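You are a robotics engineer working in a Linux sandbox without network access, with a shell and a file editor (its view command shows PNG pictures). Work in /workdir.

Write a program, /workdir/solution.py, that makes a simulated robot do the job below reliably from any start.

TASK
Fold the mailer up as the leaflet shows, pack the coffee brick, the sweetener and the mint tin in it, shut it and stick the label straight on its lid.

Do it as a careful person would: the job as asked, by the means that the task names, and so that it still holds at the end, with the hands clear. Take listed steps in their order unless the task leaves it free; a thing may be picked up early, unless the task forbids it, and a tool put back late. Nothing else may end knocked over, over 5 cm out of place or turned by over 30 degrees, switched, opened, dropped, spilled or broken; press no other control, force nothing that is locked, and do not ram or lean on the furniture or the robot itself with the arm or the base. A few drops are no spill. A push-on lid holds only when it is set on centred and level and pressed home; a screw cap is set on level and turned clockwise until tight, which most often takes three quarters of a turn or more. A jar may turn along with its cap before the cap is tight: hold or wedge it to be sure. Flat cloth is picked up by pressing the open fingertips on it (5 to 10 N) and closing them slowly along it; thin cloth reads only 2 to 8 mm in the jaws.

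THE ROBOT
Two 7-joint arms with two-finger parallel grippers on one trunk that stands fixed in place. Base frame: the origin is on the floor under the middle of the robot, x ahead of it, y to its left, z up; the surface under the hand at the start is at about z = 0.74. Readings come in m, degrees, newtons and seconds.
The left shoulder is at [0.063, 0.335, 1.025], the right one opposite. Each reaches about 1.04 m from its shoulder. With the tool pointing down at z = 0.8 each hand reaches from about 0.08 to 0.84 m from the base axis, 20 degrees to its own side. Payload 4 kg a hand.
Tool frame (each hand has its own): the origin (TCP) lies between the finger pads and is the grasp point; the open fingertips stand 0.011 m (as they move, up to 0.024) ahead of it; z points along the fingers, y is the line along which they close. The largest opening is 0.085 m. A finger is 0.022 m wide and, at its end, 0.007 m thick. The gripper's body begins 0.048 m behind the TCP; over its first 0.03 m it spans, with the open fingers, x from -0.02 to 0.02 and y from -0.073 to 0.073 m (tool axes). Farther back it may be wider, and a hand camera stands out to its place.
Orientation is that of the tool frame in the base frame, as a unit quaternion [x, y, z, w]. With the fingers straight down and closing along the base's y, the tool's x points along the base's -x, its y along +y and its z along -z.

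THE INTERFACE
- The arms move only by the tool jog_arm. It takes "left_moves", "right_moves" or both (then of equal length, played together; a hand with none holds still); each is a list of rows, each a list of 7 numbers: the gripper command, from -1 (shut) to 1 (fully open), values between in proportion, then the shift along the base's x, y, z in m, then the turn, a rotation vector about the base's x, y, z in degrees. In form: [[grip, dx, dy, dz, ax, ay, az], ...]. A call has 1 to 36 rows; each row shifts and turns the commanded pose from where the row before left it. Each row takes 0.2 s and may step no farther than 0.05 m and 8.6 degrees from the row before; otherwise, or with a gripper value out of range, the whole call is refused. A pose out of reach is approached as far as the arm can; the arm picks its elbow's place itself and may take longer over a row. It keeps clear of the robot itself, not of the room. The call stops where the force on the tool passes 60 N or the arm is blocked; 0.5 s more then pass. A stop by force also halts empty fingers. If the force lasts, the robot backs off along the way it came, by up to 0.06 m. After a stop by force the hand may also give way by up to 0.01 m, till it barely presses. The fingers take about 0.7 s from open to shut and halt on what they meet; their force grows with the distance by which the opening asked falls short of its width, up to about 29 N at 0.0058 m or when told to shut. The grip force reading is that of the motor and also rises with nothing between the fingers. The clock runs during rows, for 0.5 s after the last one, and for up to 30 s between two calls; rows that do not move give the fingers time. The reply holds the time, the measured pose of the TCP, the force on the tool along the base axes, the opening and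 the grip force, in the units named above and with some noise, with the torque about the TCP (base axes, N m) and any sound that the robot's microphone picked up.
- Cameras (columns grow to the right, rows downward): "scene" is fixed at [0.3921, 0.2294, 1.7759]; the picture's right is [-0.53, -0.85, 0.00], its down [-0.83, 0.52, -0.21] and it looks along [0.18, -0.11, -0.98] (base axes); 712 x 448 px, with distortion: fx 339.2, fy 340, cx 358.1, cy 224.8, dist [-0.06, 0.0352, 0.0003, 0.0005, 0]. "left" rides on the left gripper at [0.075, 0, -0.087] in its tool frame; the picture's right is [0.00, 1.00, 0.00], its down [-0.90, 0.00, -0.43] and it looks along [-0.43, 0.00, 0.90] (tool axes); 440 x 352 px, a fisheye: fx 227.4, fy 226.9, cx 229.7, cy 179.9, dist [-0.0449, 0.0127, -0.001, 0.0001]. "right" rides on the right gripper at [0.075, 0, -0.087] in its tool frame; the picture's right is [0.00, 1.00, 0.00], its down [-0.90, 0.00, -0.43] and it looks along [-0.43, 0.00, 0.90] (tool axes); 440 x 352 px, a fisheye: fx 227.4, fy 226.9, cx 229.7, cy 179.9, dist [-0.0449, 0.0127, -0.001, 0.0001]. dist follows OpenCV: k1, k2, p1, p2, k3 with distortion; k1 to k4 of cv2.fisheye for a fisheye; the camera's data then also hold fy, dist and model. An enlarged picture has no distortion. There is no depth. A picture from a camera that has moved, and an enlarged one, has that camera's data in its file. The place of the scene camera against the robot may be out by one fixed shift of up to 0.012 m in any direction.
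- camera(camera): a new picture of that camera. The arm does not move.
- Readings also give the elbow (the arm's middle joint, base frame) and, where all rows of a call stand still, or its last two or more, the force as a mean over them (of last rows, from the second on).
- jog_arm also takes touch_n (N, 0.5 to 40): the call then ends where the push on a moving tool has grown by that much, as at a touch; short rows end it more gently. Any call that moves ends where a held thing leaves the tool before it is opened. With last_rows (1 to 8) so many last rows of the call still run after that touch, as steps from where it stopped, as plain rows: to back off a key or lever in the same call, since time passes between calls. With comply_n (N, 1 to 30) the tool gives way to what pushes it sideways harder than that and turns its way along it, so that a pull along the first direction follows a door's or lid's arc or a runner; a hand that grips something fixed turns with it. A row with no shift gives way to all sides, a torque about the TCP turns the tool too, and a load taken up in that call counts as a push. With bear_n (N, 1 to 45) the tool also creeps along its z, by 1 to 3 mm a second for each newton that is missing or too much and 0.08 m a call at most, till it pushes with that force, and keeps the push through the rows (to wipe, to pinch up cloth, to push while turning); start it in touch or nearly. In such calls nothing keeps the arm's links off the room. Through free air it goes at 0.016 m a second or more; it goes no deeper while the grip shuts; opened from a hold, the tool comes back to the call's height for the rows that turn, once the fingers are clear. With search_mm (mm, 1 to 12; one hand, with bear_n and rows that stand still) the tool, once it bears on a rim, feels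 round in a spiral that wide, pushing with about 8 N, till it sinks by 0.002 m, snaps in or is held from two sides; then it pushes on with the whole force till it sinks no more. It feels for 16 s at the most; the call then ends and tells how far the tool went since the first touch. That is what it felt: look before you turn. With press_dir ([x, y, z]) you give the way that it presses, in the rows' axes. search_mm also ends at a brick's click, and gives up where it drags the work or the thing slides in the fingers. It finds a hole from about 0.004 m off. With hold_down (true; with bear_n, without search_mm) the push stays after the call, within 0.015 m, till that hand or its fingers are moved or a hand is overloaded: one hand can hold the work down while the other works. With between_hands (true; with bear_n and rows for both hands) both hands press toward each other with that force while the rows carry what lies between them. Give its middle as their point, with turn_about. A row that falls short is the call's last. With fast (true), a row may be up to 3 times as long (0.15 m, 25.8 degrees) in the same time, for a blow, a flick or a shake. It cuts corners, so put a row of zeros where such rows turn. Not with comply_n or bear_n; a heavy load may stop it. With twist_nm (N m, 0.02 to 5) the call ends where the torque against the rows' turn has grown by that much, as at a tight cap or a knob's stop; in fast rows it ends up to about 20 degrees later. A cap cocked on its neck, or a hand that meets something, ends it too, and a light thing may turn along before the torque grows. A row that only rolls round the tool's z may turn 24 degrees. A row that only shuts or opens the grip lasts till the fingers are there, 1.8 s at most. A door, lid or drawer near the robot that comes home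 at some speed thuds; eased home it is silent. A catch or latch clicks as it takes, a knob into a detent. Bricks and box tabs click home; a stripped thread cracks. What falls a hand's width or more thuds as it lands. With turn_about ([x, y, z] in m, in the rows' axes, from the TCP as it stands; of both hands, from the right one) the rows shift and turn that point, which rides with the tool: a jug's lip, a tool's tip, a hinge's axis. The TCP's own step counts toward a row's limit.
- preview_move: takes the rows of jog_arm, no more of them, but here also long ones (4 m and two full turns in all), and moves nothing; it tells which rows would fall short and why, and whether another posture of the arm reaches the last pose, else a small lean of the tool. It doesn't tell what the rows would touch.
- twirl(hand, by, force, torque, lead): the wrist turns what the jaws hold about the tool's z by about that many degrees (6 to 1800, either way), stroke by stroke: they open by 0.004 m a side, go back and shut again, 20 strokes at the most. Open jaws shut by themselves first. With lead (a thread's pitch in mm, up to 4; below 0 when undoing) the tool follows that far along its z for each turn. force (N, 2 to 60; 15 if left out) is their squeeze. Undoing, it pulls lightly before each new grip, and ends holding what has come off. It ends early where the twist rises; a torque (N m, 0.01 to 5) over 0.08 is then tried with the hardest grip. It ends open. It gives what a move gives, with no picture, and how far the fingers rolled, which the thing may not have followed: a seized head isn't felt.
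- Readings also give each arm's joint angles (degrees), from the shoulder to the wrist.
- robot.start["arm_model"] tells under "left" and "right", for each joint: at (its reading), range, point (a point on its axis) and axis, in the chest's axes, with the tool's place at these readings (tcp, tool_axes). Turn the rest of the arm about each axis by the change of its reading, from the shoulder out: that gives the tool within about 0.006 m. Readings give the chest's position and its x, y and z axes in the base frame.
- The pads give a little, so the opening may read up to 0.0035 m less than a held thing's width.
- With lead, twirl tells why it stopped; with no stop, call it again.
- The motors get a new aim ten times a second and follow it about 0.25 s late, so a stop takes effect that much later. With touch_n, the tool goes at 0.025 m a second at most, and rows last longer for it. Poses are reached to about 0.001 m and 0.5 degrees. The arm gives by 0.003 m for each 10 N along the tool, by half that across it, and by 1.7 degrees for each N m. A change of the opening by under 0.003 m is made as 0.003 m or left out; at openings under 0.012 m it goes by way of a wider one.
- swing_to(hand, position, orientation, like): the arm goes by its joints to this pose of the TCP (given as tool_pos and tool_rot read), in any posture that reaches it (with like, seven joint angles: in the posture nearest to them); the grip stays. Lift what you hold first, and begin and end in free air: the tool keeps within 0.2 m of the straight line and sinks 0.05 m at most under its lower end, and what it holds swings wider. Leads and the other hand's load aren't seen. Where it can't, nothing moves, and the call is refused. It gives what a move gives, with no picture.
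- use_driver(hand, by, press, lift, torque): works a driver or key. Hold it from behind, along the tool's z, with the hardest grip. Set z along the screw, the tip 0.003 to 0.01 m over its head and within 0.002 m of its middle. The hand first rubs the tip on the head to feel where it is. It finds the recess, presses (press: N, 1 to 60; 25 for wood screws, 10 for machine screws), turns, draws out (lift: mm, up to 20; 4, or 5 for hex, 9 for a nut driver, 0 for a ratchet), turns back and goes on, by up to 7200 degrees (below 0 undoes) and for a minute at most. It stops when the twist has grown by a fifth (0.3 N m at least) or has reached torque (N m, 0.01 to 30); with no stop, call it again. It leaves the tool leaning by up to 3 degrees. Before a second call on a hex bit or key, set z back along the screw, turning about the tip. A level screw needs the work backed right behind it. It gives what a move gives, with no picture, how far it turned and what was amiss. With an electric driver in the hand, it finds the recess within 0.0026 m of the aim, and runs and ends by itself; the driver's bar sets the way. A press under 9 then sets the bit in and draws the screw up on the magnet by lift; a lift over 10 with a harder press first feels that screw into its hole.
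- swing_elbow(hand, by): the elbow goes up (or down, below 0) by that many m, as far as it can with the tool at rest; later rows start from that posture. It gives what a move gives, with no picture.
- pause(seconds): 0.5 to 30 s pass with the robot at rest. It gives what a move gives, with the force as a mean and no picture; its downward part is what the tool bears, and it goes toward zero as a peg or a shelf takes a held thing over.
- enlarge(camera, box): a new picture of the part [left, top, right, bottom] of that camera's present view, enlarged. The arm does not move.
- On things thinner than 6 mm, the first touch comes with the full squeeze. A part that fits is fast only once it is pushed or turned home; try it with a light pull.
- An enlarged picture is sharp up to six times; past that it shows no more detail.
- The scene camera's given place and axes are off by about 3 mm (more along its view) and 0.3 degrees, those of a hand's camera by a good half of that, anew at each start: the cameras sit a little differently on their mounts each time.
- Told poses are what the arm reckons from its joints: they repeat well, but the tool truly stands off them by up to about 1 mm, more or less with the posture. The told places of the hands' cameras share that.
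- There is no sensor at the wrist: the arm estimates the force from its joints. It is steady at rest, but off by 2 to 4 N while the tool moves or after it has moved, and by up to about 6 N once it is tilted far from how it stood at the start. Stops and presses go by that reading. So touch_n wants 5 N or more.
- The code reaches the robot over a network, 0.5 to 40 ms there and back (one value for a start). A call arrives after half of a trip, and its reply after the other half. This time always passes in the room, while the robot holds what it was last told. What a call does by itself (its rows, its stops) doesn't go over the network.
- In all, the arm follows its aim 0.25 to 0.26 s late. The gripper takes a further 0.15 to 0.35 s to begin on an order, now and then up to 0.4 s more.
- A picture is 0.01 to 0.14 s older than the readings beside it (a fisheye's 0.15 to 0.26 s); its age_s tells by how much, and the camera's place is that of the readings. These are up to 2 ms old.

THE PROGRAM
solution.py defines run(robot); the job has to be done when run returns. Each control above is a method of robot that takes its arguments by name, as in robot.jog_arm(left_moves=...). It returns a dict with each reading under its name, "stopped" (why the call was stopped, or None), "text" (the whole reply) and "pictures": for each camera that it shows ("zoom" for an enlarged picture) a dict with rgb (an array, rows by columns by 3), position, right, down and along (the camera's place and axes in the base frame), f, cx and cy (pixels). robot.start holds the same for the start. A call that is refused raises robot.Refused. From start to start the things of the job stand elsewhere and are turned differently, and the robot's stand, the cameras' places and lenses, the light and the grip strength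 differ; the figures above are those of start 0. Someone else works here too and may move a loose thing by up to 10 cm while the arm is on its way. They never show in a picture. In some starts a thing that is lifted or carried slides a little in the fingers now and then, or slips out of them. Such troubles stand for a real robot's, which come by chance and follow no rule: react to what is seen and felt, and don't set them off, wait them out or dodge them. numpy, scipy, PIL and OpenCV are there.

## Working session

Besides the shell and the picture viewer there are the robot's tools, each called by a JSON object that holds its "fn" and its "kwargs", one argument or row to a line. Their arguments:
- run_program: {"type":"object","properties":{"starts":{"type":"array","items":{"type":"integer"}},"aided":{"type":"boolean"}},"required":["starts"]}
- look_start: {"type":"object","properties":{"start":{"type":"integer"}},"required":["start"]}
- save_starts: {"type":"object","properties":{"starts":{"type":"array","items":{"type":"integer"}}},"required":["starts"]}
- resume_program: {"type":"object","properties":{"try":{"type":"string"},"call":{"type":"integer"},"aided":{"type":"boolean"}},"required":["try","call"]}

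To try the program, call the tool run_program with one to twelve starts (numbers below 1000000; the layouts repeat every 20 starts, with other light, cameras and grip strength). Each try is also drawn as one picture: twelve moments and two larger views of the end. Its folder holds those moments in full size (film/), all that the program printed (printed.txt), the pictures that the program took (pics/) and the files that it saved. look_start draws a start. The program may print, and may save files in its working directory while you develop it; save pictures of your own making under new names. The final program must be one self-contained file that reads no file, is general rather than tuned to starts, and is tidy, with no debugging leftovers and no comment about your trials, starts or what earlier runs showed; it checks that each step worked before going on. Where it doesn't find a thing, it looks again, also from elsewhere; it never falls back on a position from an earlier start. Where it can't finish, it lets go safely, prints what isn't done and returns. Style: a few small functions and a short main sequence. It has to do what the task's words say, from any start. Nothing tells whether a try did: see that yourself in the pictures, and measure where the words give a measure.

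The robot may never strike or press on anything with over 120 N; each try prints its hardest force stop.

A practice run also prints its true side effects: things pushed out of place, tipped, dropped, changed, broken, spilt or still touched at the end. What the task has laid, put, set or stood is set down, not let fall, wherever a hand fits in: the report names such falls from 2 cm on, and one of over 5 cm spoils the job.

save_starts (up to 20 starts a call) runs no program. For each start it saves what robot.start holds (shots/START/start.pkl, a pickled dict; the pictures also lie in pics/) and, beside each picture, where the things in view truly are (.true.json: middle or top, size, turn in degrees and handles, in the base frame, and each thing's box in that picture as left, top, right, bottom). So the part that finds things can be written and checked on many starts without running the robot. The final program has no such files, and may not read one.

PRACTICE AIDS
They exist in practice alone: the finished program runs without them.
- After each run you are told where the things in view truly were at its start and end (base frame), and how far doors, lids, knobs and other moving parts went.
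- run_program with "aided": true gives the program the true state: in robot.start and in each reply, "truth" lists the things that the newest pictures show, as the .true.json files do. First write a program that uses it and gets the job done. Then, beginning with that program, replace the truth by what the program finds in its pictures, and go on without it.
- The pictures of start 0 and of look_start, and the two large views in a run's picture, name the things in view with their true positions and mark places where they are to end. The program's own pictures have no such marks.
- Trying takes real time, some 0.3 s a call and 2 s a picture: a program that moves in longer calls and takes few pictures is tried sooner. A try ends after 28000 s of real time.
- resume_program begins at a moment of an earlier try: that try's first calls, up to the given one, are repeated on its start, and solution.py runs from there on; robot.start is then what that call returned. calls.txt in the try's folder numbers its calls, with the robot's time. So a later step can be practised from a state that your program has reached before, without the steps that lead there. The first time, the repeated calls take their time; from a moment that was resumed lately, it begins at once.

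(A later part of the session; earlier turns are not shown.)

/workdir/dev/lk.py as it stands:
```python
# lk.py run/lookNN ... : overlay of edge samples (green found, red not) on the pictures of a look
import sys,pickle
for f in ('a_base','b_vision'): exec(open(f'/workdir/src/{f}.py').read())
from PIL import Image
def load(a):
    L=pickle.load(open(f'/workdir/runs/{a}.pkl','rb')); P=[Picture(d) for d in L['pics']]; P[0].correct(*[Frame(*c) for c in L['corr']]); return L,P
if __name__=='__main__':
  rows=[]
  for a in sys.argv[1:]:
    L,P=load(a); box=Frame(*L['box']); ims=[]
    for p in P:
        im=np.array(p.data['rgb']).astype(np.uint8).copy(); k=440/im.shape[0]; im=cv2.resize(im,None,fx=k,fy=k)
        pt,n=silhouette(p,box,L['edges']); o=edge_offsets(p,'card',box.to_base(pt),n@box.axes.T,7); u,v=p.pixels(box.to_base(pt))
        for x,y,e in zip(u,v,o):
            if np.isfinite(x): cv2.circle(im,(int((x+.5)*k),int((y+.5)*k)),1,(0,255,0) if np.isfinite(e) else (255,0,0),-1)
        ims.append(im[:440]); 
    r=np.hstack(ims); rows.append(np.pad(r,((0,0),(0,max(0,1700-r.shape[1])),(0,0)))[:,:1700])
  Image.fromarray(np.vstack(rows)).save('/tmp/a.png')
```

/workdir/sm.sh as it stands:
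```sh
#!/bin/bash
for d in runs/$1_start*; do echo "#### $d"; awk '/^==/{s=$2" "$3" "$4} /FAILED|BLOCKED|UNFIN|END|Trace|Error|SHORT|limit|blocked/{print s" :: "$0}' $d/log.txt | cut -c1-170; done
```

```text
truly, at the start (base frame, m): mailer middle [0.403, 0.038, 0.741], turned -93.0 degrees; coffee brick middle [0.56, 0.287, 0.751], turned -100.0 degrees; mailer inside top [0.407, 0.038, 0.743], turned -93.0 degrees; sweetener middle [0.299, 0.313, 0.75], turned 70.0 degrees; mint tin middle [0.685, 0.244, 0.75], turned 115.0 degrees; label middle [0.489, -0.303, 0.815], turned -69.0 degrees; mailer right back ear middle [0.496, -0.096, 0.741], turned to 0.0 degrees (shut 90.0, open 0.0); label feeder middle [0.522, -0.291, 0.777], turned -69.0 degrees; mailer right lid wing middle [0.599, -0.089, 0.741], turned to 0.0 degrees (shut 90.0, open 0.0); mailer right wall top middle [0.395, -0.137, 0.741], turned to 0.0 degrees (shut 90.0, open 0.0); mailer right outer wall middle [0.396, -0.1, 0.741], turned to 0.0 degrees (shut 90.0, open 0.0); mailer right inner wall middle [0.393, -0.175, 0.741], turned to 0.0 degrees (shut 90.0, open 0.0); mailer left inner wall middle [0.413, 0.251, 0.741], turned to 0.0 degrees (shut 90.0, open 0.0); mailer back wall middle [0.504, 0.033, 0.741], turned to -0.0 degrees (shut 90.0, open 0.0); mailer lid middle [0.603, 0.029, 0.741], turned to 0.0 degrees (shut 90.0, open 0.0); mailer left wall top middle [0.412, 0.214, 0.741], turned to 0.0 degrees (shut 90.0, open 0.0)
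truly, at the end (base frame, m): mailer middle [0.325, -0.127, 0.749], turned -78.0 degrees; coffee brick middle [0.56, 0.287, 0.751], turned -100.0 degrees; mailer inside top [0.328, -0.126, 0.751], turned -78.0 degrees; sweetener middle [0.299, 0.313, 0.75], turned 70.0 degrees; mint tin middle [0.685, 0.244, 0.75], turned 115.0 degrees; label middle [0.489, -0.304, 0.815], turned -69.0 degrees; mailer left lid wing middle [0.368, -0.006, 0.89], turned to -0.7 degrees (shut 90.0, open 0.0); mailer lid middle [0.392, -0.121, 0.882], turned to 12.0 degrees (shut 90.0, open 0.0); mailer tuck flap middle [0.375, -0.13, 0.975], turned to 16.5 degrees (shut 90.0, open 0.0); mailer left front ear middle [0.215, -0.022, 0.787], turned to -28.5 degrees (shut 90.0, open 0.0); mailer left back ear middle [0.378, 0.013, 0.788], turned to -21.2 degrees (shut 90.0, open 0.0); mailer left outer wall middle [0.297, 0.008, 0.757], turned to -1.0 degrees (shut 90.0, open 0.0); mailer left wall top middle [0.289, 0.045, 0.758], turned to -0.4 degrees (shut 90.0, open 0.0); mailer front wall middle [0.254, -0.143, 0.783], turned to 80.5 degrees (shut 90.0, open 0.0); mailer back wall middle [0.394, -0.115, 0.783], turned to 84.3 degrees (shut 90.0, open 0.0); mailer left inner wall middle [0.282, 0.082, 0.76], turned to 0.5 degrees (shut 90.0, open 0.0)
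truly, parts that move: mailer right back ear turns from 90 (shut) to 0 (open) degrees: 0 at the start, -26.4 to 0.1 on the way, -21.2 at the end; mailer right lid wing turns from 90 (shut) to 0 (open) degrees: 0 at the start, 0 to 0.1 on the way, 0.1 at the end; mailer right wall top turns from 90 (shut) to 0 (open) degrees: 0 at the start, 0 to 0.1 on the way, 0.1 at the end; mailer right outer wall turns from 90 (shut) to 0 (open) degrees: 0 at the start, 0 to 0.3 on the way, 0.1 at the end; mailer right inner wall turns from 90 (shut) to 0 (open) degrees: 0 at the start, 0 to 0 on the way, -0 at the end; mailer left inner wall turns from 90 (shut) to 0 (open) degrees: 0 at the start, 0 to 3 on the way, 0.5 at the end; mailer back wall turns from 90 (shut) to 0 (open) degrees: -0 at the start, -0.1 to 148.6 on the way, 84.3 at the end; mailer lid turns from 90 (shut) to 0 (open) degrees: 0 at the start, -0.1 to 18.9 on the way, 12 at the end

start 126: the program ran to its end; ended at 696 s after 343 calls; force stops 0; side effects: none; picture: runs/104_start126/film.png
truly, at the start (base frame, m): mailer middle [0.575, 0.086, 0.741], turned -95.0 degrees; coffee brick middle [0.444, 0.364, 0.751], turned -23.0 degrees; mailer inside top [0.579, 0.086, 0.743], turned -95.0 degrees; sweetener middle [0.742, 0.302, 0.75], turned -155.0 degrees; mint tin middle [0.841, 0.355, 0.75], turned -6.0 degrees; label middle [0.677, -0.259, 0.815], turned -128.0 degrees; mailer right front ear middle [0.465, -0.035, 0.741], turned to -0.0 degrees (shut 90.0, open 0.0); mailer right outer wall middle [0.563, -0.051, 0.741], turned to 0.0 degrees (shut 90.0, open 0.0); mailer right wall top middle [0.56, -0.089, 0.741], turned to 0.0 degrees (shut 90.0, open 0.0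); mailer right inner wall middle [0.557, -0.126, 0.741], turned to 0.0 degrees (shut 90.0, open 0.0); mailer front wall middle [0.475, 0.095, 0.741], turned to 0.0 degrees (shut 90.0, open 0.0); mailer left inner wall middle [0.593, 0.299, 0.741], turned to 0.0 degrees (shut 90.0, open 0.0); mailer left wall top middle [0.59, 0.261, 0.741], turned to 0.0 degrees (shut 90.0, open 0.0); mailer right back ear middle [0.663, -0.052, 0.741], turned to 0.0 degrees (shut 90.0, open 0.0); mailer left outer wall middle [0.587, 0.224, 0.741], turned to 0.0 degrees (shut 90.0, open 0.0); mailer left front ear middle [0.487, 0.224, 0.741], turned to -0.0 degrees (shut 90.0, open 0.0)
truly, at the end (base frame, m): mailer middle [0.509, 0.03, 0.741], turned -91.0 degrees; label middle [0.511, 0.029, 0.81], turned -91.0 degrees; purple coffee capsule middle [0.495, -0.42, 0.762], turned -90.0 degrees; green coffee capsule middle [0.495, -0.505, 0.762], turned 71.0 degrees; green coffee capsule middle [0.58, -0.42, 0.762], turned -23.0 degrees; purple coffee capsule middle [0.58, -0.505, 0.762], turned 4.0 degrees; mailer left wall top middle [0.511, 0.131, 0.81], turned to 91.9 degrees (shut 90.0, open 0.0); spacer sleeve middle [0.505, -0.59, 0.756], turned -90.0 degrees; mailer left outer wall middle [0.511, 0.134, 0.776], turned to 89.6 degrees (shut 90.0, open 0.0); mailer left lid wing middle [0.511, 0.123, 0.782], turned to 89.2 degrees (shut 90.0, open 0.0); mailer left inner wall middle [0.511, 0.127, 0.776], turned to 87.5 degrees (shut 90.0, open 0.0); mailer right wall top middle [0.508, -0.07, 0.811], turned to 89.1 degrees (shut 90.0, open 0.0); tower knob middle [0.505, -0.66, 0.761], turned -90.0 degrees; label feeder middle [0.705, -0.281, 0.777], turned -128.0 degrees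; mailer right outer wall middle [0.508, -0.073, 0.776], turned to 89.6 degrees (shut 90.0, open 0.0); mailer right lid wing middle [0.509, -0.062, 0.782], turned to 89.2 degrees (shut 90.0, open 0.0)
truly, parts that move: mailer right front ear turns from 90 (shut) to 0 (open) degrees: -0 at the start, -28.3 to 157.9 on the way, 89.6 at the end; mailer right outer wall turns from 90 (shut) to 0 (open) degrees: 0 at the start, 0 to 90.4 on the way, 89.6 at the end; mailer right wall top turns from 90 (shut) to 0 (open) degrees: 0 at the start, 0 to 92.5 on the way, 89.1 at the end; mailer right inner wall turns from 90 (shut) to 0 (open) degrees: 0 at the start, 0 to 122.6 on the way, 90.3 at the end; mailer front wall turns from 90 (shut) to 0 (open) degrees: 0 at the start, 0 to 104.2 on the way, 89.4 at the end; mailer left inner wall turns from 90 (shut) to 0 (open) degrees: 0 at the start, 0 to 121 on the way, 87.5 at the end; mailer left wall top turns from 90 (shut) to 0 (open) degrees: 0 at the start, -0.7 to 94.1 on the way, 91.9 at the end; mailer right back ear turns from 90 (shut) to 0 (open) degrees: 0 at the start, -23.5 to 102.9 on the way, 89.6 at the end

start 127: the program ran to its end; ended at 665 s after 313 calls; force stops 0; side effects: none; picture: runs/104_start127/film.png
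truly, at the start (base frame, m): mailer middle [0.43, 0.059, 0.741], turned -118.0 degrees; coffee brick middle [0.428, 0.335, 0.751], turned -3.0 degrees; mailer inside top [0.434, 0.057, 0.743], turned -118.0 degrees; sweetener middle [0.671, 0.26, 0.75], turned 130.0 degrees; mint tin middle [0.305, 0.292, 0.75], turned -102.0 degrees; label middle [0.606, -0.358, 0.815], turned -65.0 degrees; mailer right back ear middle [0.456, -0.103, 0.741], turned to 0.0 degrees (shut 90.0, open 0.0); mailer right outer wall middle [0.364, -0.063, 0.741], turned to 0.0 degrees (shut 90.0, open 0.0); mailer back wall middle [0.519, 0.011, 0.741], turned to -0.0 degrees (shut 90.0, open 0.0); mailer left inner wall middle [0.531, 0.246, 0.741], turned to 0.0 degrees (shut 90.0, open 0.0); mailer right wall top middle [0.346, -0.096, 0.741], turned to 0.0 degrees (shut 90.0, open 0.0); mailer right lid wing middle [0.551, -0.141, 0.741], turned to 0.0 degrees (shut 90.0, open 0.0); mailer left wall top middle [0.514, 0.213, 0.741], turned to 0.0 degrees (shut 90.0, open 0.0); mailer right inner wall middle [0.329, -0.129, 0.741], turned to 0.0 degrees (shut 90.0, open 0.0); mailer lid middle [0.606, -0.037, 0.741], turned to -0.0 degrees (shut 90.0, open 0.0); mailer left front ear middle [0.404, 0.22, 0.741], turned to -0.0 degrees (shut 90.0, open 0.0)
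truly, at the end (base frame, m): label middle [0.511, 0.033, 0.81], turned -91.0 degrees; purple coffee capsule middle [0.395, -0.47, 0.762], turned -90.0 degrees; green coffee capsule middle [0.48, -0.47, 0.762], turned -23.0 degrees; green coffee capsule middle [0.395, -0.555, 0.762], turned 71.0 degrees; purple coffee capsule middle [0.48, -0.555, 0.762], turned 4.0 degrees; mailer left wall top middle [0.509, 0.133, 0.81], turned to 92.1 degrees (shut 90.0, open 0.0); label feeder middle [0.639, -0.343, 0.777], turned -65.0 degrees; mailer left outer wall middle [0.509, 0.136, 0.776], turned to 89.6 degrees (shut 90.0, open 0.0); mailer left lid wing middle [0.51, 0.125, 0.782], turned to 89.3 degrees (shut 90.0, open 0.0); mailer left inner wall middle [0.509, 0.129, 0.776], turned to 87.3 degrees (shut 90.0, open 0.0); pod tier middle [0.61, -0.5, 0.755], turned -90.0 degrees; spacer sleeve middle [0.405, -0.64, 0.756], turned -90.0 degrees; mailer right wall top middle [0.51, -0.068, 0.811], turned to 86.7 degrees (shut 90.0, open 0.0); mailer right outer wall middle [0.51, -0.071, 0.776], turned to 89.6 degrees (shut 90.0, open 0.0); mailer right inner wall middle [0.51, -0.064, 0.777], turned to 92.7 degrees (shut 90.0, open 0.0); mailer right lid wing middle [0.511, -0.06, 0.782], turned to 89.2 degrees (shut 90.0, open 0.0)
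truly, parts that move: mailer right back ear turns from 90 (shut) to 0 (open) degrees: 0 at the start, -21.6 to 100.9 on the way, 89.6 at the end; mailer right outer wall turns from 90 (shut) to 0 (open) degrees: 0 at the start, 0 to 90.4 on the way, 89.6 at the end; mailer back wall turns from 90 (shut) to 0 (open) degrees: -0 at the start, -0.1 to 146.7 on the way, 90.5 at the end; mailer left inner wall turns from 90 (shut) to 0 (open) degrees: 0 at the start, 0 to 121.1 on the way, 87.3 at the end; mailer right wall top turns from 90 (shut) to 0 (open) degrees: 0 at the start, 0 to 90.2 on the way, 86.7 at the end; mailer right lid wing turns from 90 (shut) to 0 (open) degrees: 0 at the start, -1.4 to 101.5 on the way, 89.2 at the end; mailer left wall top turns from 90 (shut) to 0 (open) degrees: 0 at the start, -0.7 to 94.1 on the way, 92.1 at the end; mailer right inner wall turns from 90 (shut) to 0 (open) degrees: 0 at the start, 0 to 121.2 on the way, 92.7 at the end

start 128: the program ran to its end; ended at 648 s after 316 calls; force stops 0; side effects: none; picture: runs/104_start128/film.png
truly, at the start (base frame, m): mailer middle [0.387, -0.023, 0.741], turned -74.0 degrees; coffee brick middle [0.286, 0.326, 0.751], turned 3.0 degrees; mailer inside top [0.391, -0.022, 0.743], turned -74.0 degrees; sweetener middle [0.56, 0.247, 0.75], turned 91.0 degrees; mint tin middle [0.665, 0.208, 0.75], turned 42.0 degrees; label middle [0.471, -0.395, 0.815], turned -66.0 degrees; mailer right back ear middle [0.519, -0.12, 0.741], turned to 0.0 degrees (shut 90.0, open 0.0); mailer right wall top middle [0.437, -0.192, 0.741], turned to 0.0 degrees (shut 90.0, open 0.0); mailer right outer wall middle [0.426, -0.156, 0.741], turned to 0.0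 degrees (shut 90.0, open 0.0); mailer right inner wall middle [0.447, -0.228, 0.741], turned to 0.0 degrees (shut 90.0, open 0.0); mailer right lid wing middle [0.614, -0.08, 0.741], turned to 0.0 degrees (shut 90.0, open 0.0); mailer back wall middle [0.484, 0.005, 0.741], turned to -0.0 degrees (shut 90.0, open 0.0); label feeder middle [0.503, -0.38, 0.777], turned -66.0 degrees; mailer right front ear middle [0.328, -0.176, 0.741], turned to -0.0 degrees (shut 90.0, open 0.0); mailer lid middle [0.58, 0.033, 0.741], turned to -0.0 degrees (shut 90.0, open 0.0); mailer left lid wing middle [0.548, 0.146, 0.741], turned to 0.0 degrees (shut 90.0, open 0.0)
truly, at the end (base frame, m): label middle [0.514, 0.026, 0.81], turned -92.0 degrees; label feeder middle [0.502, -0.38, 0.777], turned -66.0 degrees; green coffee capsule middle [0.43, -0.52, 0.762], turned -23.0 degrees; purple coffee capsule middle [0.345, -0.52, 0.762], turned -90.0 degrees; mailer left wall top middle [0.509, 0.129, 0.811], turned to 84.8 degrees (shut 90.0, open 0.0); purple coffee capsule middle [0.43, -0.605, 0.762], turned 4.0 degrees; green coffee capsule middle [0.345, -0.605, 0.762], turned 71.0 degrees; pod tier middle [0.56, -0.55, 0.755], turned -90.0 degrees; mailer left outer wall middle [0.509, 0.132, 0.776], turned to 89.6 degrees (shut 90.0, open 0.0); mailer left lid wing middle [0.51, 0.121, 0.782], turned to 89.2 degrees (shut 90.0, open 0.0); mailer left inner wall middle [0.509, 0.125, 0.777], turned to 94.6 degrees (shut 90.0, open 0.0); mill crank middle [0.555, 0.623, 0.758], turned -90.0 degrees; mailer right wall top middle [0.51, -0.072, 0.81], turned to 90.7 degrees (shut 90.0, open 0.0); mailer right outer wall middle [0.511, -0.075, 0.776], turned to 89.6 degrees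 (shut 90.0, open 0.0); mailer right lid wing middle [0.511, -0.064, 0.782], turned to 89.2 degrees (shut 90.0, open 0.0); mailer right inner wall middle [0.51, -0.068, 0.776], turned to 88.7 degrees (shut 90.0, open 0.0)
truly, parts that move: mailer right back ear turns from 90 (shut) to 0 (open) degrees: 0 at the start, -25.7 to 107.7 on the way, 89.6 at the end; mailer right wall top turns from 90 (shut) to 0 (open) degrees: 0 at the start, 0 to 94.1 on the way, 90.7 at the end; mailer right outer wall turns from 90 (shut) to 0 (open) degrees: 0 at the start, 0 to 90.4 on the way, 89.6 at the end; mailer right inner wall turns from 90 (shut) to 0 (open) degrees: 0 at the start, 0 to 121.3 on the way, 88.7 at the end; mailer right lid wing turns from 90 (shut) to 0 (open) degrees: 0 at the start, -1.3 to 100.9 on the way, 89.2 at the end; mailer back wall turns from 90 (shut) to 0 (open) degrees: -0 at the start, -0.1 to 148.4 on the way, 90.5 at the end; mailer right front ear turns from 90 (shut) to 0 (open) degrees: -0 at the start, -29.3 to 162 on the way, 89.6 at the end; mailer lid turns from 90 (shut) to 0 (open) degrees: -0 at the start, -1.3 to 91.5 on the way, 91.5 at the end

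start 130: the program ran to its end; ended at 639 s after 315 calls; force stops 0; side effects: none; picture: runs/104_start130/film.png
truly, at the start (base frame, m): mailer middle [0.392, -0.036, 0.741], turned -110.0 degrees; coffee brick middle [0.385, 0.29, 0.751], turned 59.0 degrees; mailer inside top [0.396, -0.037, 0.743], turned -110.0 degrees; sweetener middle [0.285, 0.239, 0.75], turned -110.0 degrees; mint tin middle [0.595, 0.134, 0.75], turned -101.0 degrees; label middle [0.574, -0.349, 0.815], turned -76.0 degrees; mailer right back ear middle [0.44, -0.193, 0.741], turned to 0.0 degrees (shut 90.0, open 0.0); mailer right outer wall middle [0.344, -0.165, 0.741], turned to 0.0 degrees (shut 90.0, open 0.0); mailer left inner wall middle [0.466, 0.164, 0.741], turned to 0.0 degrees (shut 90.0, open 0.0); mailer left wall top middle [0.453, 0.129, 0.741], turned to 0.0 degrees (shut 90.0, open 0.0); mailer right wall top middle [0.331, -0.201, 0.741], turned to 0.0 degrees (shut 90.0, open 0.0); mailer back wall middle [0.487, -0.071, 0.741], turned to -0.0 degrees (shut 90.0, open 0.0); mailer left outer wall middle [0.44, 0.093, 0.741], turned to 0.0 degrees (shut 90.0, open 0.0); mailer left front ear middle [0.344, 0.121, 0.741], turned to -0.0 degrees (shut 90.0, open 0.0); mailer right lid wing middle [0.54, -0.217, 0.741], turned to 0.0 degrees (shut 90.0, open 0.0); mailer right inner wall middle [0.318, -0.236, 0.741], turned to 0.0 degrees (shut 90.0, open 0.0)
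truly, at the end (base frame, m): label middle [0.515, 0.029, 0.81], turned -91.0 degrees; green coffee capsule middle [0.43, -0.52, 0.762], turned -23.0 degrees; purple coffee capsule middle [0.345, -0.52, 0.762], turned -90.0 degrees; label feeder middle [0.608, -0.34, 0.777], turned -76.0 degrees; purple coffee capsule middle [0.43, -0.605, 0.762], turned 4.0 degrees; mailer left wall top middle [0.512, 0.13, 0.81], turned to 91.8 degrees (shut 90.0, open 0.0); green coffee capsule middle [0.345, -0.605, 0.762], turned 71.0 degrees; pod tier middle [0.56, -0.55, 0.755], turned -90.0 degrees; mailer left outer wall middle [0.512, 0.134, 0.776], turned to 89.6 degrees (shut 90.0, open 0.0); mailer left lid wing middle [0.513, 0.122, 0.782], turned to 89.4 degrees (shut 90.0, open 0.0); mailer left inner wall middle [0.512, 0.126, 0.776], turned to 87.6 degrees (shut 90.0, open 0.0); mill crank middle [0.555, 0.623, 0.758], turned -90.0 degrees; mailer right wall top middle [0.511, -0.07, 0.811], turned to 90.2 degrees (shut 90.0, open 0.0); mailer right outer wall middle [0.511, -0.073, 0.776], turned to 89.6 degrees (shut 90.0, open 0.0); spacer sleeve middle [0.355, -0.69, 0.756], turned -90.0 degrees; mailer right lid wing middle [0.512, -0.062, 0.782], turned to 89.2 degrees (shut 90.0, open 0.0)
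truly, parts that move: mailer right back ear turns from 90 (shut) to 0 (open) degrees: 0 at the start, -25.2 to 105.3 on the way, 89.6 at the end; mailer right outer wall turns from 90 (shut) to 0 (open) degrees: 0 at the start, 0 to 90.4 on the way, 89.6 at the end; mailer left inner wall turns from 90 (shut) to 0 (open) degrees: 0 at the start, 0 to 123.3 on the way, 87.6 at the end; mailer left wall top turns from 90 (shut) to 0 (open) degrees: 0 at the start, -0.8 to 94 on the way, 91.8 at the end; mailer right wall top turns from 90 (shut) to 0 (open) degrees: 0 at the start, 0 to 93.1 on the way, 90.2 at the end; mailer back wall turns from 90 (shut) to 0 (open) degrees: -0 at the start, -0.1 to 148.2 on the way, 90.5 at the end; mailer left outer wall turns from 90 (shut) to 0 (open) degrees: 0 at the start, -8.4 to 90.4 on the way, 89.6 at the end; mailer left front ear turns from 90 (shut) to 0 (open) degrees: -0 at the start, -29.5 to 172 on the way, 89.6 at the end

start 131: the program ran to its end; ended at 640 s after 313 calls; force stops 0; side effects: none; picture: runs/104_start131/film.png
truly, at the start (base frame, m): mailer middle [0.423, -0.017, 0.741], turned -101.0 degrees; coffee brick middle [0.761, 0.093, 0.751], turned 120.0 degrees; mailer inside top [0.427, -0.018, 0.743], turned -101.0 degrees; sweetener middle [0.578, 0.277, 0.75], turned 146.0 degrees; mint tin middle [0.627, 0.154, 0.75], turned -29.0 degrees; label middle [0.38, -0.428, 0.815], turned -95.0 degrees; mailer right back ear middle [0.496, -0.164, 0.741], turned to 0.0 degrees (shut 90.0, open 0.0); mailer right lid wing middle [0.598, -0.172, 0.741], turned to 0.0 degrees (shut 90.0, open 0.0); mailer back wall middle [0.523, -0.037, 0.741], turned to -0.0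 degrees (shut 90.0, open 0.0); mailer right outer wall middle [0.397, -0.152, 0.741], turned to 0.0 degrees (shut 90.0, open 0.0); mailer left inner wall middle [0.465, 0.192, 0.741], turned to 0.0 degrees (shut 90.0, open 0.0); mailer right wall top middle [0.389, -0.189, 0.741], turned to 0.0 degrees (shut 90.0, open 0.0); mailer lid middle [0.62, -0.056, 0.741], turned to -0.0 degrees (shut 90.0, open 0.0); mailer left wall top middle [0.458, 0.156, 0.741], turned to 0.0 degrees (shut 90.0, open 0.0); mailer right inner wall middle [0.382, -0.226, 0.741], turned to 0.0 degrees (shut 90.0, open 0.0); mailer left outer wall middle [0.45, 0.119, 0.741], turned to 0.0 degrees (shut 90.0, open 0.0)
truly, at the end (base frame, m): mailer middle [0.51, 0.03, 0.741], turned -90.0 degrees; label middle [0.511, 0.028, 0.81], turned -91.0 degrees; label feeder middle [0.415, -0.431, 0.777], turned -95.0 degrees; purple coffee capsule middle [0.395, -0.57, 0.762], turned -90.0 degrees; green coffee capsule middle [0.48, -0.57, 0.762], turned -23.0 degrees; mailer left wall top middle [0.51, 0.13, 0.81], turned to 92.2 degrees (shut 90.0, open 0.0); mailer left outer wall middle [0.51, 0.133, 0.776], turned to 89.6 degrees (shut 90.0, open 0.0); mailer left lid wing middle [0.511, 0.122, 0.782], turned to 89.2 degrees (shut 90.0, open 0.0); mailer left inner wall middle [0.51, 0.126, 0.776], turned to 87.2 degrees (shut 90.0, open 0.0); green coffee capsule middle [0.395, -0.655, 0.762], turned 71.0 degrees; mill crank middle [0.605, 0.573, 0.758], turned -90.0 degrees; purple coffee capsule middle [0.48, -0.655, 0.762], turned 4.0 degrees; mailer right wall top middle [0.51, -0.071, 0.81], turned to 90.7 degrees (shut 90.0, open 0.0); mailer right outer wall middle [0.51, -0.074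, 0.776], turned to 89.6 degrees (shut 90.0, open 0.0); pod tier middle [0.61, -0.6, 0.755], turned -90.0 degrees; mailer right lid wing middle [0.511, -0.063, 0.782], turned to 89.4 degrees (shut 90.0, open 0.0)
truly, parts that move: mailer right back ear turns from 90 (shut) to 0 (open) degrees: 0 at the start, -24.4 to 106.2 on the way, 89.6 at the end; mailer right lid wing turns from 90 (shut) to 0 (open) degrees: 0 at the start, -1.4 to 103.5 on the way, 89.4 at the end; mailer back wall turns from 90 (shut) to 0 (open) degrees: -0 at the start, -0.1 to 147.9 on the way, 90.5 at the end; mailer right outer wall turns from 90 (shut) to 0 (open) degrees: 0 at the start, 0 to 90.4 on the way, 89.6 at the end; mailer left inner wall turns from 90 (shut) to 0 (open) degrees: 0 at the start, 0 to 124.1 on the way, 87.2 at the end; mailer right wall top turns from 90 (shut) to 0 (open) degrees: 0 at the start, 0 to 94.1 on the way, 90.7 at the end; mailer lid turns from 90 (shut) to 0 (open) degrees: -0 at the start, -1.3 to 91.5 on the way, 91.5 at the end; mailer left wall top turns from 90 (shut) to 0 (open) degrees: 0 at the start, -0.6 to 94.1 on the way, 92.2 at the end

start 132: the program ran to its end; ended at 603 s after 320 calls; force stops 0; side effects: none; picture: runs/104_start132/film.png
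truly, at the start (base frame, m): mailer middle [0.539, 0.102, 0.741], turned -83.0 degrees; coffee brick middle [0.475, 0.422, 0.751], turned 156.0 degrees; mailer inside top [0.543, 0.102, 0.743], turned -83.0 degrees; sweetener middle [0.728, 0.353, 0.75], turned -139.0 degrees; mint tin middle [0.823, 0.344, 0.75], turned -29.0 degrees; label middle [0.71, -0.226, 0.815], turned -93.0 degrees; mailer right front ear middle [0.455, -0.039, 0.741], turned to -0.0 degrees (shut 90.0, open 0.0); mailer left inner wall middle [0.513, 0.313, 0.741], turned to 0.0 degrees (shut 90.0, open 0.0); mailer left wall top middle [0.518, 0.276, 0.741], turned to 0.0 degrees (shut 90.0, open 0.0); mailer front wall middle [0.439, 0.09, 0.741], turned to 0.0 degrees (shut 90.0, open 0.0); mailer left outer wall middle [0.522, 0.239, 0.741], turned to 0.0 degrees (shut 90.0, open 0.0); mailer right outer wall middle [0.555, -0.035, 0.741], turned to 0.0 degrees (shut 90.0, open 0.0); mailer right wall top middle [0.56, -0.073, 0.741], turned to 0.0 degrees (shut 90.0, open 0.0); mailer right inner wall middle [0.564, -0.11, 0.741], turned to 0.0 degrees (shut 90.0, open 0.0); mailer left front ear middle [0.424, 0.219, 0.741], turned to -0.0 degrees (shut 90.0, open 0.0); mailer left back ear middle [0.622, 0.243, 0.741], turned to 0.0 degrees (shut 90.0, open 0.0)
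truly, at the end (base frame, m): mailer middle [0.512, 0.03, 0.741], turned -90.0 degrees; coffee brick middle [0.498, -0.022, 0.754], turned 176.0 degrees; mailer inside top [0.516, 0.03, 0.743], turned -90.0 degrees; sweetener middle [0.518, 0.032, 0.753], turned -178.0 degrees; mint tin middle [0.511, 0.08, 0.753], turned -57.0 degrees; label middle [0.71, -0.226, 0.815], turned -93.0 degrees; purple coffee capsule middle [0.495, -0.42, 0.762], turned -90.0 degrees; green coffee capsule middle [0.495, -0.505, 0.762], turned 71.0 degrees; green coffee capsule middle [0.58, -0.42, 0.762], turned -23.0 degrees; mailer left lid wing middle [0.59, 0.148, 0.875], turned to 0.0 degrees (shut 90.0, open 0.0); purple coffee capsule middle [0.58, -0.505, 0.762], turned 4.0 degrees; mailer left wall top middle [0.512, 0.131, 0.81], turned to 92.5 degrees (shut 90.0, open 0.0); spacer sleeve middle [0.505, -0.59, 0.756], turned -90.0 degrees; mailer left outer wall middle [0.512, 0.134, 0.776], turned to 89.6 degrees (shut 90.0, open 0.0); mailer left inner wall middle [0.512, 0.127, 0.776], turned to 86.9 degrees (shut 90.0, open 0.0); mailer right lid wing middle [0.589, -0.088, 0.875], turned to -1.2 degrees (shut 90.0, open 0.0)
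truly, parts that move: mailer right front ear turns from 90 (shut) to 0 (open) degrees: -0 at the start, -29.1 to 159.1 on the way, 89.6 at the end; mailer left inner wall turns from 90 (shut) to 0 (open) degrees: 0 at the start, 0 to 122 on the way, 86.9 at the end; mailer left wall top turns from 90 (shut) to 0 (open) degrees: 0 at the start, -0.6 to 93.1 on the way, 92.5 at the end; mailer front wall turns from 90 (shut) to 0 (open) degrees: 0 at the start, 0 to 102.1 on the way, 90 at the end; mailer left outer wall turns from 90 (shut) to 0 (open) degrees: 0 at the start, -8.6 to 90.4 on the way, 89.6 at the end; mailer right outer wall turns from 90 (shut) to 0 (open) degrees: 0 at the start, 0 to 90.4 on the way, 89.6 at the end; mailer right wall top turns from 90 (shut) to 0 (open) degrees: 0 at the start, 0 to 91.1 on the way, 87.8 at the end; mailer right inner wall turns from 90 (shut) to 0 (open) degrees: 0 at the start, 0 to 120.9 on the way, 91.6 at the end

start 133: the program ran to its end; ended at 711 s after 338 calls; force stops 0; side effects: none; picture: runs/104_start133/film.png
truly, at the start (base frame, m): mailer middle [0.376, 0.137, 0.741], turned -121.0 degrees; coffee brick middle [0.3, 0.373, 0.751], turned -34.0 degrees; mailer inside top [0.38, 0.135, 0.743], turned -121.0 degrees; sweetener middle [0.622, 0.334, 0.75], turned 10.0 degrees; mint tin middle [0.608, 0.255, 0.75], turned -82.0 degrees; label middle [0.518, -0.302, 0.815], turned -65.0 degrees; mailer left inner wall middle [0.487, 0.319, 0.741], turned to 0.0 degrees (shut 90.0, open 0.0); mailer left wall top middle [0.468, 0.287, 0.741], turned to 0.0 degrees (shut 90.0, open 0.0); mailer left outer wall middle [0.448, 0.255, 0.741], turned to 0.0 degrees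 (shut 90.0, open 0.0); mailer left front ear middle [0.359, 0.3, 0.741], turned to -0.0 degrees (shut 90.0, open 0.0); mailer left back ear middle [0.529, 0.196, 0.741], turned to 0.0 degrees (shut 90.0, open 0.0); mailer right back ear middle [0.394, -0.026, 0.741], turned to 0.0 degrees (shut 90.0, open 0.0); mailer right outer wall middle [0.305, 0.019, 0.741], turned to 0.0 degrees (shut 90.0, open 0.0); mailer right wall top middle [0.285, -0.013, 0.741], turned to 0.0 degrees (shut 90.0, open 0.0); mailer right inner wall middle [0.266, -0.045, 0.741], turned to 0.0 degrees (shut 90.0, open 0.0); mailer right lid wing middle [0.487, -0.069, 0.741], turned to 0.0 degrees (shut 90.0, open 0.0)
truly, at the end (base frame, m): label middle [0.511, 0.032, 0.81], turned -90.0 degrees; green coffee capsule middle [0.43, -0.42, 0.762], turned -23.0 degrees; purple coffee capsule middle [0.345, -0.42, 0.762], turned -90.0 degrees; purple coffee capsule middle [0.43, -0.505, 0.762], turned 4.0 degrees; green coffee capsule middle [0.345, -0.505, 0.762], turned 71.0 degrees; label feeder middle [0.551, -0.287, 0.777], turned -65.0 degrees; pod tier middle [0.56, -0.45, 0.755], turned -90.0 degrees; spacer sleeve middle [0.355, -0.59, 0.756], turned -90.0 degrees; mailer left wall top middle [0.509, 0.132, 0.81], turned to 92.2 degrees (shut 90.0, open 0.0); mailer left outer wall middle [0.509, 0.135, 0.776], turned to 89.6 degrees (shut 90.0, open 0.0); mailer left lid wing middle [0.51, 0.124, 0.782], turned to 89.3 degrees (shut 90.0, open 0.0); mailer left inner wall middle [0.509, 0.128, 0.776], turned to 87.2 degrees (shut 90.0, open 0.0); pod tower base middle [0.495, -0.625, 0.799], turned -90.0 degrees; tower knob middle [0.355, -0.66, 0.761], turned -90.0 degrees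; mailer right wall top middle [0.51, -0.069, 0.811], turned to 84.3 degrees (shut 90.0, open 0.0); mailer right outer wall middle [0.51, -0.072, 0.776], turned to 89.6 degrees (shut 90.0, open 0.0)
truly, parts that move: mailer left inner wall turns from 90 (shut) to 0 (open) degrees: 0 at the start, 0 to 123 on the way, 87.2 at the end; mailer left wall top turns from 90 (shut) to 0 (open) degrees: 0 at the start, -0.6 to 94.1 on the way, 92.2 at the end; mailer left outer wall turns from 90 (shut) to 0 (open) degrees: 0 at the start, -8.9 to 90.4 on the way, 89.6 at the end; mailer left front ear turns from 90 (shut) to 0 (open) degrees: -0 at the start, -31.6 to 164.3 on the way, 89.6 at the end; mailer left back ear turns from 90 (shut) to 0 (open) degrees: 0 at the start, -24.6 to 107.3 on the way, 89.6 at the end; mailer right back ear turns from 90 (shut) to 0 (open) degrees: 0 at the start, -24.6 to 105.9 on the way, 89.6 at the end; mailer right outer wall turns from 90 (shut) to 0 (open) degrees: 0 at the start, 0 to 90.4 on the way, 89.6 at the end; mailer right wall top turns from 90 (shut) to 0 (open) degrees: 0 at the start, 0 to 87.5 on the way, 84.3 at the end

start 134: the program ran to its end; ended at 646 s after 319 calls; force stops 0; side effects: none; picture: runs/104_start134/film.png
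truly, at the start (base frame, m): mailer middle [0.535, -0.013, 0.741], turned -98.0 degrees; coffee brick middle [0.692, 0.211, 0.751], turned 171.0 degrees; mailer inside top [0.538, -0.013, 0.743], turned -98.0 degrees; sweetener middle [0.598, 0.309, 0.75], turned -71.0 degrees; mint tin middle [0.791, 0.166, 0.75], turned -62.0 degrees; label middle [0.656, -0.392, 0.815], turned -70.0 degrees; mailer left inner wall middle [0.563, 0.198, 0.741], turned to 0.0 degrees (shut 90.0, open 0.0); mailer left wall top middle [0.558, 0.162, 0.741], turned to 0.0 degrees (shut 90.0, open 0.0); mailer left front ear middle [0.453, 0.129, 0.741], turned to -0.0 degrees (shut 90.0, open 0.0); mailer right wall top middle [0.511, -0.187, 0.741], turned to 0.0 degrees (shut 90.0, open 0.0); mailer right outer wall middle [0.516, -0.15, 0.741], turned to 0.0 degrees (shut 90.0, open 0.0); mailer left outer wall middle [0.553, 0.124, 0.741], turned to 0.0 degrees (shut 90.0, open 0.0); mailer right inner wall middle [0.506, -0.224, 0.741], turned to 0.0 degrees (shut 90.0, open 0.0); mailer right back ear middle [0.616, -0.155, 0.741], turned to 0.0 degrees (shut 90.0, open 0.0); mailer right front ear middle [0.418, -0.128, 0.741], turned to -0.0 degrees (shut 90.0, open 0.0); mailer left back ear middle [0.651, 0.103, 0.741], turned to 0.0 degrees (shut 90.0, open 0.0)
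truly, at the end (base frame, m): label middle [0.507, 0.025, 0.81], turned -93.0 degrees; purple coffee capsule middle [0.495, -0.52, 0.762], turned -90.0 degrees; mailer left wall top middle [0.508, 0.127, 0.81], turned to 92.0 degrees (shut 90.0, open 0.0); green coffee capsule middle [0.58, -0.52, 0.762], turned -23.0 degrees; green coffee capsule middle [0.495, -0.605, 0.762], turned 71.0 degrees; mailer left outer wall middle [0.508, 0.13, 0.776], turned to 89.6 degrees (shut 90.0, open 0.0); mailer left lid wing middle [0.509, 0.119, 0.782], turned to 89.3 degrees (shut 90.0, open 0.0); mailer left inner wall middle [0.508, 0.123, 0.776], turned to 87.4 degrees (shut 90.0, open 0.0); label feeder middle [0.689, -0.381, 0.777], turned -70.0 degrees; mailer right wall top middle [0.505, -0.073, 0.811], turned to 80.7 degrees (shut 90.0, open 0.0); purple coffee capsule middle [0.58, -0.605, 0.762], turned 4.0 degrees; mailer right outer wall middle [0.505, -0.077, 0.776], turned to 89.7 degrees (shut 90.0, open 0.0); mailer right inner wall middle [0.505, -0.069, 0.778], turned to 98.7 degrees (shut 90.0, open 0.0); mailer right lid wing middle [0.506, -0.065, 0.782], turned to 89.2 degrees (shut 90.0, open 0.0); spacer sleeve middle [0.505, -0.69, 0.756], turned -90.0 degrees; mailer lid middle [0.508, 0.027, 0.808], turned to 91.5 degrees (shut 90.0, open 0.0)
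truly, parts that move: mailer left inner wall turns from 90 (shut) to 0 (open) degrees: 0 at the start, 0 to 122.1 on the way, 87.4 at the end; mailer left wall top turns from 90 (shut) to 0 (open) degrees: 0 at the start, -0.7 to 94.1 on the way, 92 at the end; mailer left front ear turns from 90 (shut) to 0 (open) degrees: -0 at the start, -28.1 to 171.9 on the way, 89.6 at the end; mailer right wall top turns from 90 (shut) to 0 (open) degrees: 0 at the start, 0 to 84.7 on the way, 80.7 at the end; mailer right outer wall turns from 90 (shut) to 0 (open) degrees: 0 at the start, 0 to 90.4 on the way, 89.7 at the end; mailer left outer wall turns from 90 (shut) to 0 (open) degrees: 0 at the start, -8.1 to 90.4 on the way, 89.6 at the end; mailer right inner wall turns from 90 (shut) to 0 (open) degrees: 0 at the start, 0 to 128.2 on the way, 98.7 at the end; mailer right back ear turns from 90 (shut) to 0 (open) degrees: 0 at the start, -26.7 to 106.5 on the way, 89.6 at the end
```

```bash
cd /workdir; ./sm.sh 104 | cut -c1-150; echo; awk '/== 7 /{f=1} f' runs/104_start125/log.txt | cut -c1-190 | head -50
```

```text
#### runs/104_start113
24 shut_lid #277 ::   BLOCKED the hold on the mailer is lost l 101,-20,44 e-1,0,-0 F0,2,-2 o59.3 j17,42,21,110,-66,51,-39 | r -0,-34,115 e-0,1,-0 F-1,
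28 press_label #327 :: END t=682
#### runs/104_start122
28 press_label #305 :: END t=627
#### runs/104_start123
28 press_label #305 :: END t=632
#### runs/104_start125
7 place_for_side right ::   FAILED
7 place_for_side right ::   FAILED
7 place_for_side right ::   FAILED
7 place_for_side right :: UNFINISHED its check failed
#### runs/104_start126
17 pack coffee ::   BLOCKED it found no way there; nothing moved l 373,-94,270 e0,-0,-0 F0,0,1 o80.4 j-37,8,-32,102,-175,-71,93 | r 386,-107,270 e-0,-
18 pack sweetener ::   FAILED
28 press_label #337 :: END t=696
#### runs/104_start127
28 press_label #307 :: END t=665
#### runs/104_start128
28 press_label #310 :: END t=647
#### runs/104_start130
28 press_label #309 :: END t=639
#### runs/104_start131
28 press_label #307 :: END t=640
#### runs/104_start132
19 pack mint ::   FAILED
21 fold_flap #275 ::   FAILED
21 fold_flap #298 ::   FAILED
21 place_for_lid #320 :: UNFINISHED debug tries
#### runs/104_start133
18 pack sweetener ::   FAILED
28 press_label #332 :: END t=710
#### runs/104_start134
28 press_label #313 :: END t=645

== 7 place_for_side right #80 t=152
  good coffee brick 565,284 coffee brick: 565,284,76
  good sweetener 298,313 sweetener: 298,313,71
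  good mint tin 685,241 mint tin: 685,241,26
    . #82 t=158 l 45,-67,141 e0,1,1 F-0,1,1 o60.1 j51,17,8,115,-3,47,-129 | r 409,32,270 e-1,-1,0 F-1,2,-1 o0.0 j6,6,16,103,-2,71,-80
  look12 #86 t=158 370,-24,-89 mailer: 370,-24,-89 q=1.83 
  FAILED
    . #87 t=162 l 103,-52,291 e0,1,1 F-1,1,-0 o69.9 j52,7,9,98,-1,75,-132
    . #88 t=162 r 356,20,291 e-1,-1,1 F-2,2,2 o0.0 j6,5,15,100,-1,75,-80
    . #89 t=165 l 402,41,271 e-1,1,1 F-1,2,2 o69.9 j19,6,31,103,-3,72,-78
   swing #90 t=169 -32,8,-26,102,3,72,-85
    . #91 t=170 r 356,21,270 e-1,-1,-0 F-1,2,-0 o0.0 j6,6,15,103,-2,71,-80
   swing #92 t=172 -30,8,-25,102,3,72,-85
  look13 #95 t=172 369,-24,-89 mailer: 369,-24,-89 q=1.40 
== 7 place_for_side right #95 t=172
  good coffee brick 565,284 coffee brick: 565,284,76
  good sweetener 300,313 sweetener: 300,313,68
  good mint tin 687,243 mint tin: 687,243,8
    . #97 t=178 l 46,-68,140 e1,-0,-0 F-0,1,2 o60.1 j26,26,-36,108,19,52,-163 | r 356,22,271 e0,-0,1 F-0,3,0 o0.0 j-30,7,-25,102,3,71,-85
  look14 #102 t=179 372,-75,-88 mailer: 372,-75,-88 q=2.00 
  FAILED
    . #103 t=184 l 97,-69,289 e1,-0,-1 F-0,0,2 o69.9 j31,14,-27,91,6,77,-150
    . #104 t=184 r 307,17,291 e1,-0,1 F-0,1,-0 o0.0 j-30,6,-25,99,3,75,-85
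    . #105 t=187 l 455,43,270 e2,-1,-0 F-2,1,2 o69.9 j-8,6,0,102,0,71,-81
   swing #106 t=189 -31,8,-26,102,4,71,-86
    . #107 t=190 r 306,17,270 e0,-0,0 F-3,1,1 o0.0 j-30,7,-24,102,3,71,-85
   swing #108 t=191 -30,7,-24,102,3,71,-85
  look15 #111 t=191 372,-75,-88 mailer: 372,-75,-88 q=1.50 
== 7 place_for_side right #111 t=191
  good coffee brick 565,284 coffee brick: 565,284,76
  good sweetener 300,313 sweetener: 300,313,68
  good mint tin 687,243 mint tin: 687,243,8
    . #113 t=196 l 45,-69,141 e0,-1,1 F-1,2,2 o60.1 j35,30,-31,100,18,55,-165 | r 306,18,270 e0,0,0 F0,2,-0 o0.0 j-30,8,-24,102,3,72,-85
  look16 #118 t=197 325,-126,-78 mailer: 325,-126,-78 q=1.40 
  FAILED
UNFINISHED its check failed
```

```bash
cd /workdir && awk '/== 20 /{f=1} f' runs/104_start132/log.txt | cut -c1-190 | head -50
```

```text
== 20 place_for_lid  #268 t=521
    . #269 t=525 l 336,-170,271 e1,-0,1 F-1,-0,-1 o70.0 j-20,7,-13,102,1,72,-82 | r 45,-67,140 e-0,1,0 F-0,1,1 o60.0 j22,37,-29,87,20,62,-155
  look35 #273 t=526 515,25,-99 mailer: 515,25,-99 q=1.61 
    . #274 t=529 r 46,-67,36 e1,0,1 F-1,-0,1 o2.8 j29,44,-18,94,18,45,-153
    . #275 t=532 r 46,-66,132 e1,1,2 F-1,1,0 o60.0 j24,36,-25,89,17,59,-143
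== 21 fold_flap  #275 t=532
    . #276 t=534 l 232,-1,292 e2,-1,2 F0,-1,2 o60.0 j-5,22,-20,79,7,80,-104 | r 133,-15,142 e-0,-0,1 F-2,0,0 o60.0 j-24,40,-48,103,-3,39,-102
  look36 #280 t=537 514,30,-91 mailer: 514,30,-91 q=2.46 
    . #281 t=539 r 104,-15,69 e1,0,1 F-2,-1,-1 o60.0 j0,40,-15,106,-39,34,-69
    . #282 t=540 r 103,-14,65 e-1,3,18 F-0,-4,33 o63.2 j-1,41,-16,106,-40,34,-67
    . #283 t=541 r 103,-14,65 e3,4,17 F5,-4,31 o63.2 j-1,41,-16,106,-40,33,-67
    . #285 t=550 l 229,1,269 e-1,1,-1 F-1,-1,-0 o60.0 j-4,23,-18,81,7,77,-104
  look37 #288 t=550 514,30,-90 mailer: 514,30,-90 q=1.68 
  sees False 1.3 1.3 1.3 1.3 | 0.5 0.5 0.5 0.5 | nan nan nan nan |
  FAILED
    . #289 t=553 l 228,2,289 e-2,1,-1 F-0,1,0 o70.0 j-3,23,-18,78,6,80,-104
    . #290 t=558 r 101,-20,291 e0,0,1 F-2,1,1 o70.0 j5,21,-9,89,-31,66,-91
    . #291 t=560 l 348,-115,269 e-2,1,-1 F0,-0,1 o70.0 j-20,7,-13,102,2,71,-84
   swing #292 t=562 -31,8,-25,102,3,72,-85
    . #293 t=565 r 410,-112,270 e-1,1,0 F-0,0,0 o70.0 j-5,6,4,102,-0,72,-81
   swing #294 t=567 -31,8,-26,102,4,72,-86
  look38 #297 t=567 515,30,-90 mailer: 515,30,-90 q=1.61 
== 21 place_for_lid  #297 t=567
    . #298 t=568 l 349,-115,270 e-0,0,0 F-0,1,0 o70.0 j-30,8,-25,102,3,72,-85
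== 21 fold_flap  #298 t=568
    . #299 t=572 l 230,-0,289 e-0,-0,-1 F1,1,0 o60.0 j-11,24,-30,78,12,81,-109 | r 133,-15,142 e0,-0,0 F-1,1,1 o60.0 j-18,37,-37,102,-15,40,-91
  look39 #303 t=573 514,30,-91 mailer: 514,30,-91 q=1.75 
    . #304 t=575 r 104,-15,68 e1,0,-0 F-2,1,1 o60.0 j-4,42,-22,106,-33,32,-73
    . #305 t=576 r 102,-14,65 e-2,3,18 F2,-1,35 o63.2 j-6,43,-23,106,-34,31,-71
    . #306 t=577 r 102,-15,65 e2,4,17 F6,-1,34 o63.6 j-5,43,-23,106,-34,31,-72
    . #308 t=586 l 230,0,269 e0,0,-1 F0,1,-1 o60.0 j-10,25,-29,81,12,78,-109
  look40 #311 t=586 514,32,-90 mailer: 514,32,-90 q=1.71 
  sees False 1.3 1.3 1.3 1.3 | 0.5 0.5 0.5 0.5 | nan nan nan nan |
  FAILED
    . #312 t=588 l 229,-0,289 e-0,-0,-1 F-1,-1,-2 o70.0 j-10,24,-29,78,11,81,-108
    . #313 t=594 r 102,-20,289 e0,-1,-1 F-2,0,1 o70.0 j-0,21,-16,90,-28,64,-93
    . #314 t=595 l 348,-117,270 e0,0,-0 F1,1,0 o70.0 j-30,7,-24,102,3,71,-85
   swing #315 t=597 -30,7,-24,102,3,71,-85
    . #316 t=600 r 412,-111,270 e-1,-0,0 F-1,-1,0 o70.0 j-11,6,-3,102,-0,71,-81
   swing #317 t=602 -32,8,-27,102,4,72,-86
  look41 #320 t=602 515,32,-90 mailer: 515,32,-90 q=1.57 
== 21 place_for_lid  #320 t=602
UNFINISHED debug tries
```

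```bash
cd /workdir && awk '/== 3 /{f=1} /== 7 /{f=0} f' runs/104_start125/log.txt | cut -c1-190 | tail -22; python3 dev/lk.py 104_start125/look11 104_start125/look12 104_start125/look16 104_start132/look37
```

```text
    . #52 t=94 r 46,340,31 e-1,-1,1 F-2,0,1 o0.0 j12,70,-18,38,-2,67,-16
    . #53 t=96 r 46,336,2 e1,1,3 F-1,2,2 o0.0 j11,71,-18,42,-3,62,-15
    . #54 t=100 r 47,313,44 e2,-5,1 F-2,5,0 o0.0 j11,64,-18,50,-3,60,-17
    . #55 t=101 r 45,274,45 e0,-3,-1 F-3,4,-1 o0.0 j10,59,-18,62,-4,54,-17
    . #56 t=106 r 63,305,128 e-2,-0,-2 F-2,1,-1 o0.0 j10,57,-18,48,-4,70,-18
  look8 #60 t=107 379,31,-92 mailer: 379,31,-92 q=0.99 
  sees True 0.1 0.1 0.1 0.1 | 1.0 1.1 1.1 1.1 | 0.1 0.1 0.1 0.1 |
== 5 raise_lid  #60 t=107
    . #61 t=111 l 230,21,115 e-0,1,1 F-3,-1,-0 o0.0 j-30,29,-19,118,-29,47,-53 | r 30,276,120 e0,1,-0 F-1,1,-1 o84.8 j41,52,24,59,-15,64,-114
  look9 #65 t=112 379,30,-92 mailer: 379,30,-92 q=1.40 
    . #66 t=114 l 200,21,14 e0,1,-0 F-3,-2,2 o0.0 j-28,44,-22,123,-35,27,-45
    . #67 t=116 l 200,20,8 e-1,2,15 F-2,-1,41 o0.0 j-29,45,-23,123,-35,26,-43
    . #68 t=116 l 200,20,8 e-2,2,12 F-3,-1,31 o0.0 j-28,45,-23,123,-35,26,-44
    . #69 t=120 r 29,263,34 e-1,-0,-1 F-3,2,-2 o3.2 j38,55,14,67,-8,50,-118
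    . #71 t=136 r 19,249,290 e-1,-1,-0 F-1,1,1 o0.0 j24,49,-3,32,-7,94,-29
  look10 #74 t=136 374,30,-93 mailer: 374,30,-93 q=1.43 
  sees True 0.0 0.6 0.5 0.4 | 0.1 0.2 0.2 0.2 | 0.1 0.1 0.1 0.1 |
== 6 crease_back_wall  #74 t=136
    . #75 t=137 r 20,249,290 e-0,-1,-0 F-2,2,-1 o0.0 j24,47,-3,35,-7,92,-30
    . #77 t=152 r 199,169,201 e-1,-1,1 F-1,1,-2 o0.0 j6,28,-7,87,-9,62,-10
  look11 #80 t=152 381,31,-92 mailer: 381,31,-92 q=1.03 
  sees True 0.1 0.1 0.1 | 0.2 0.3 0.3 | 0.1 0.1 0.1 |
```

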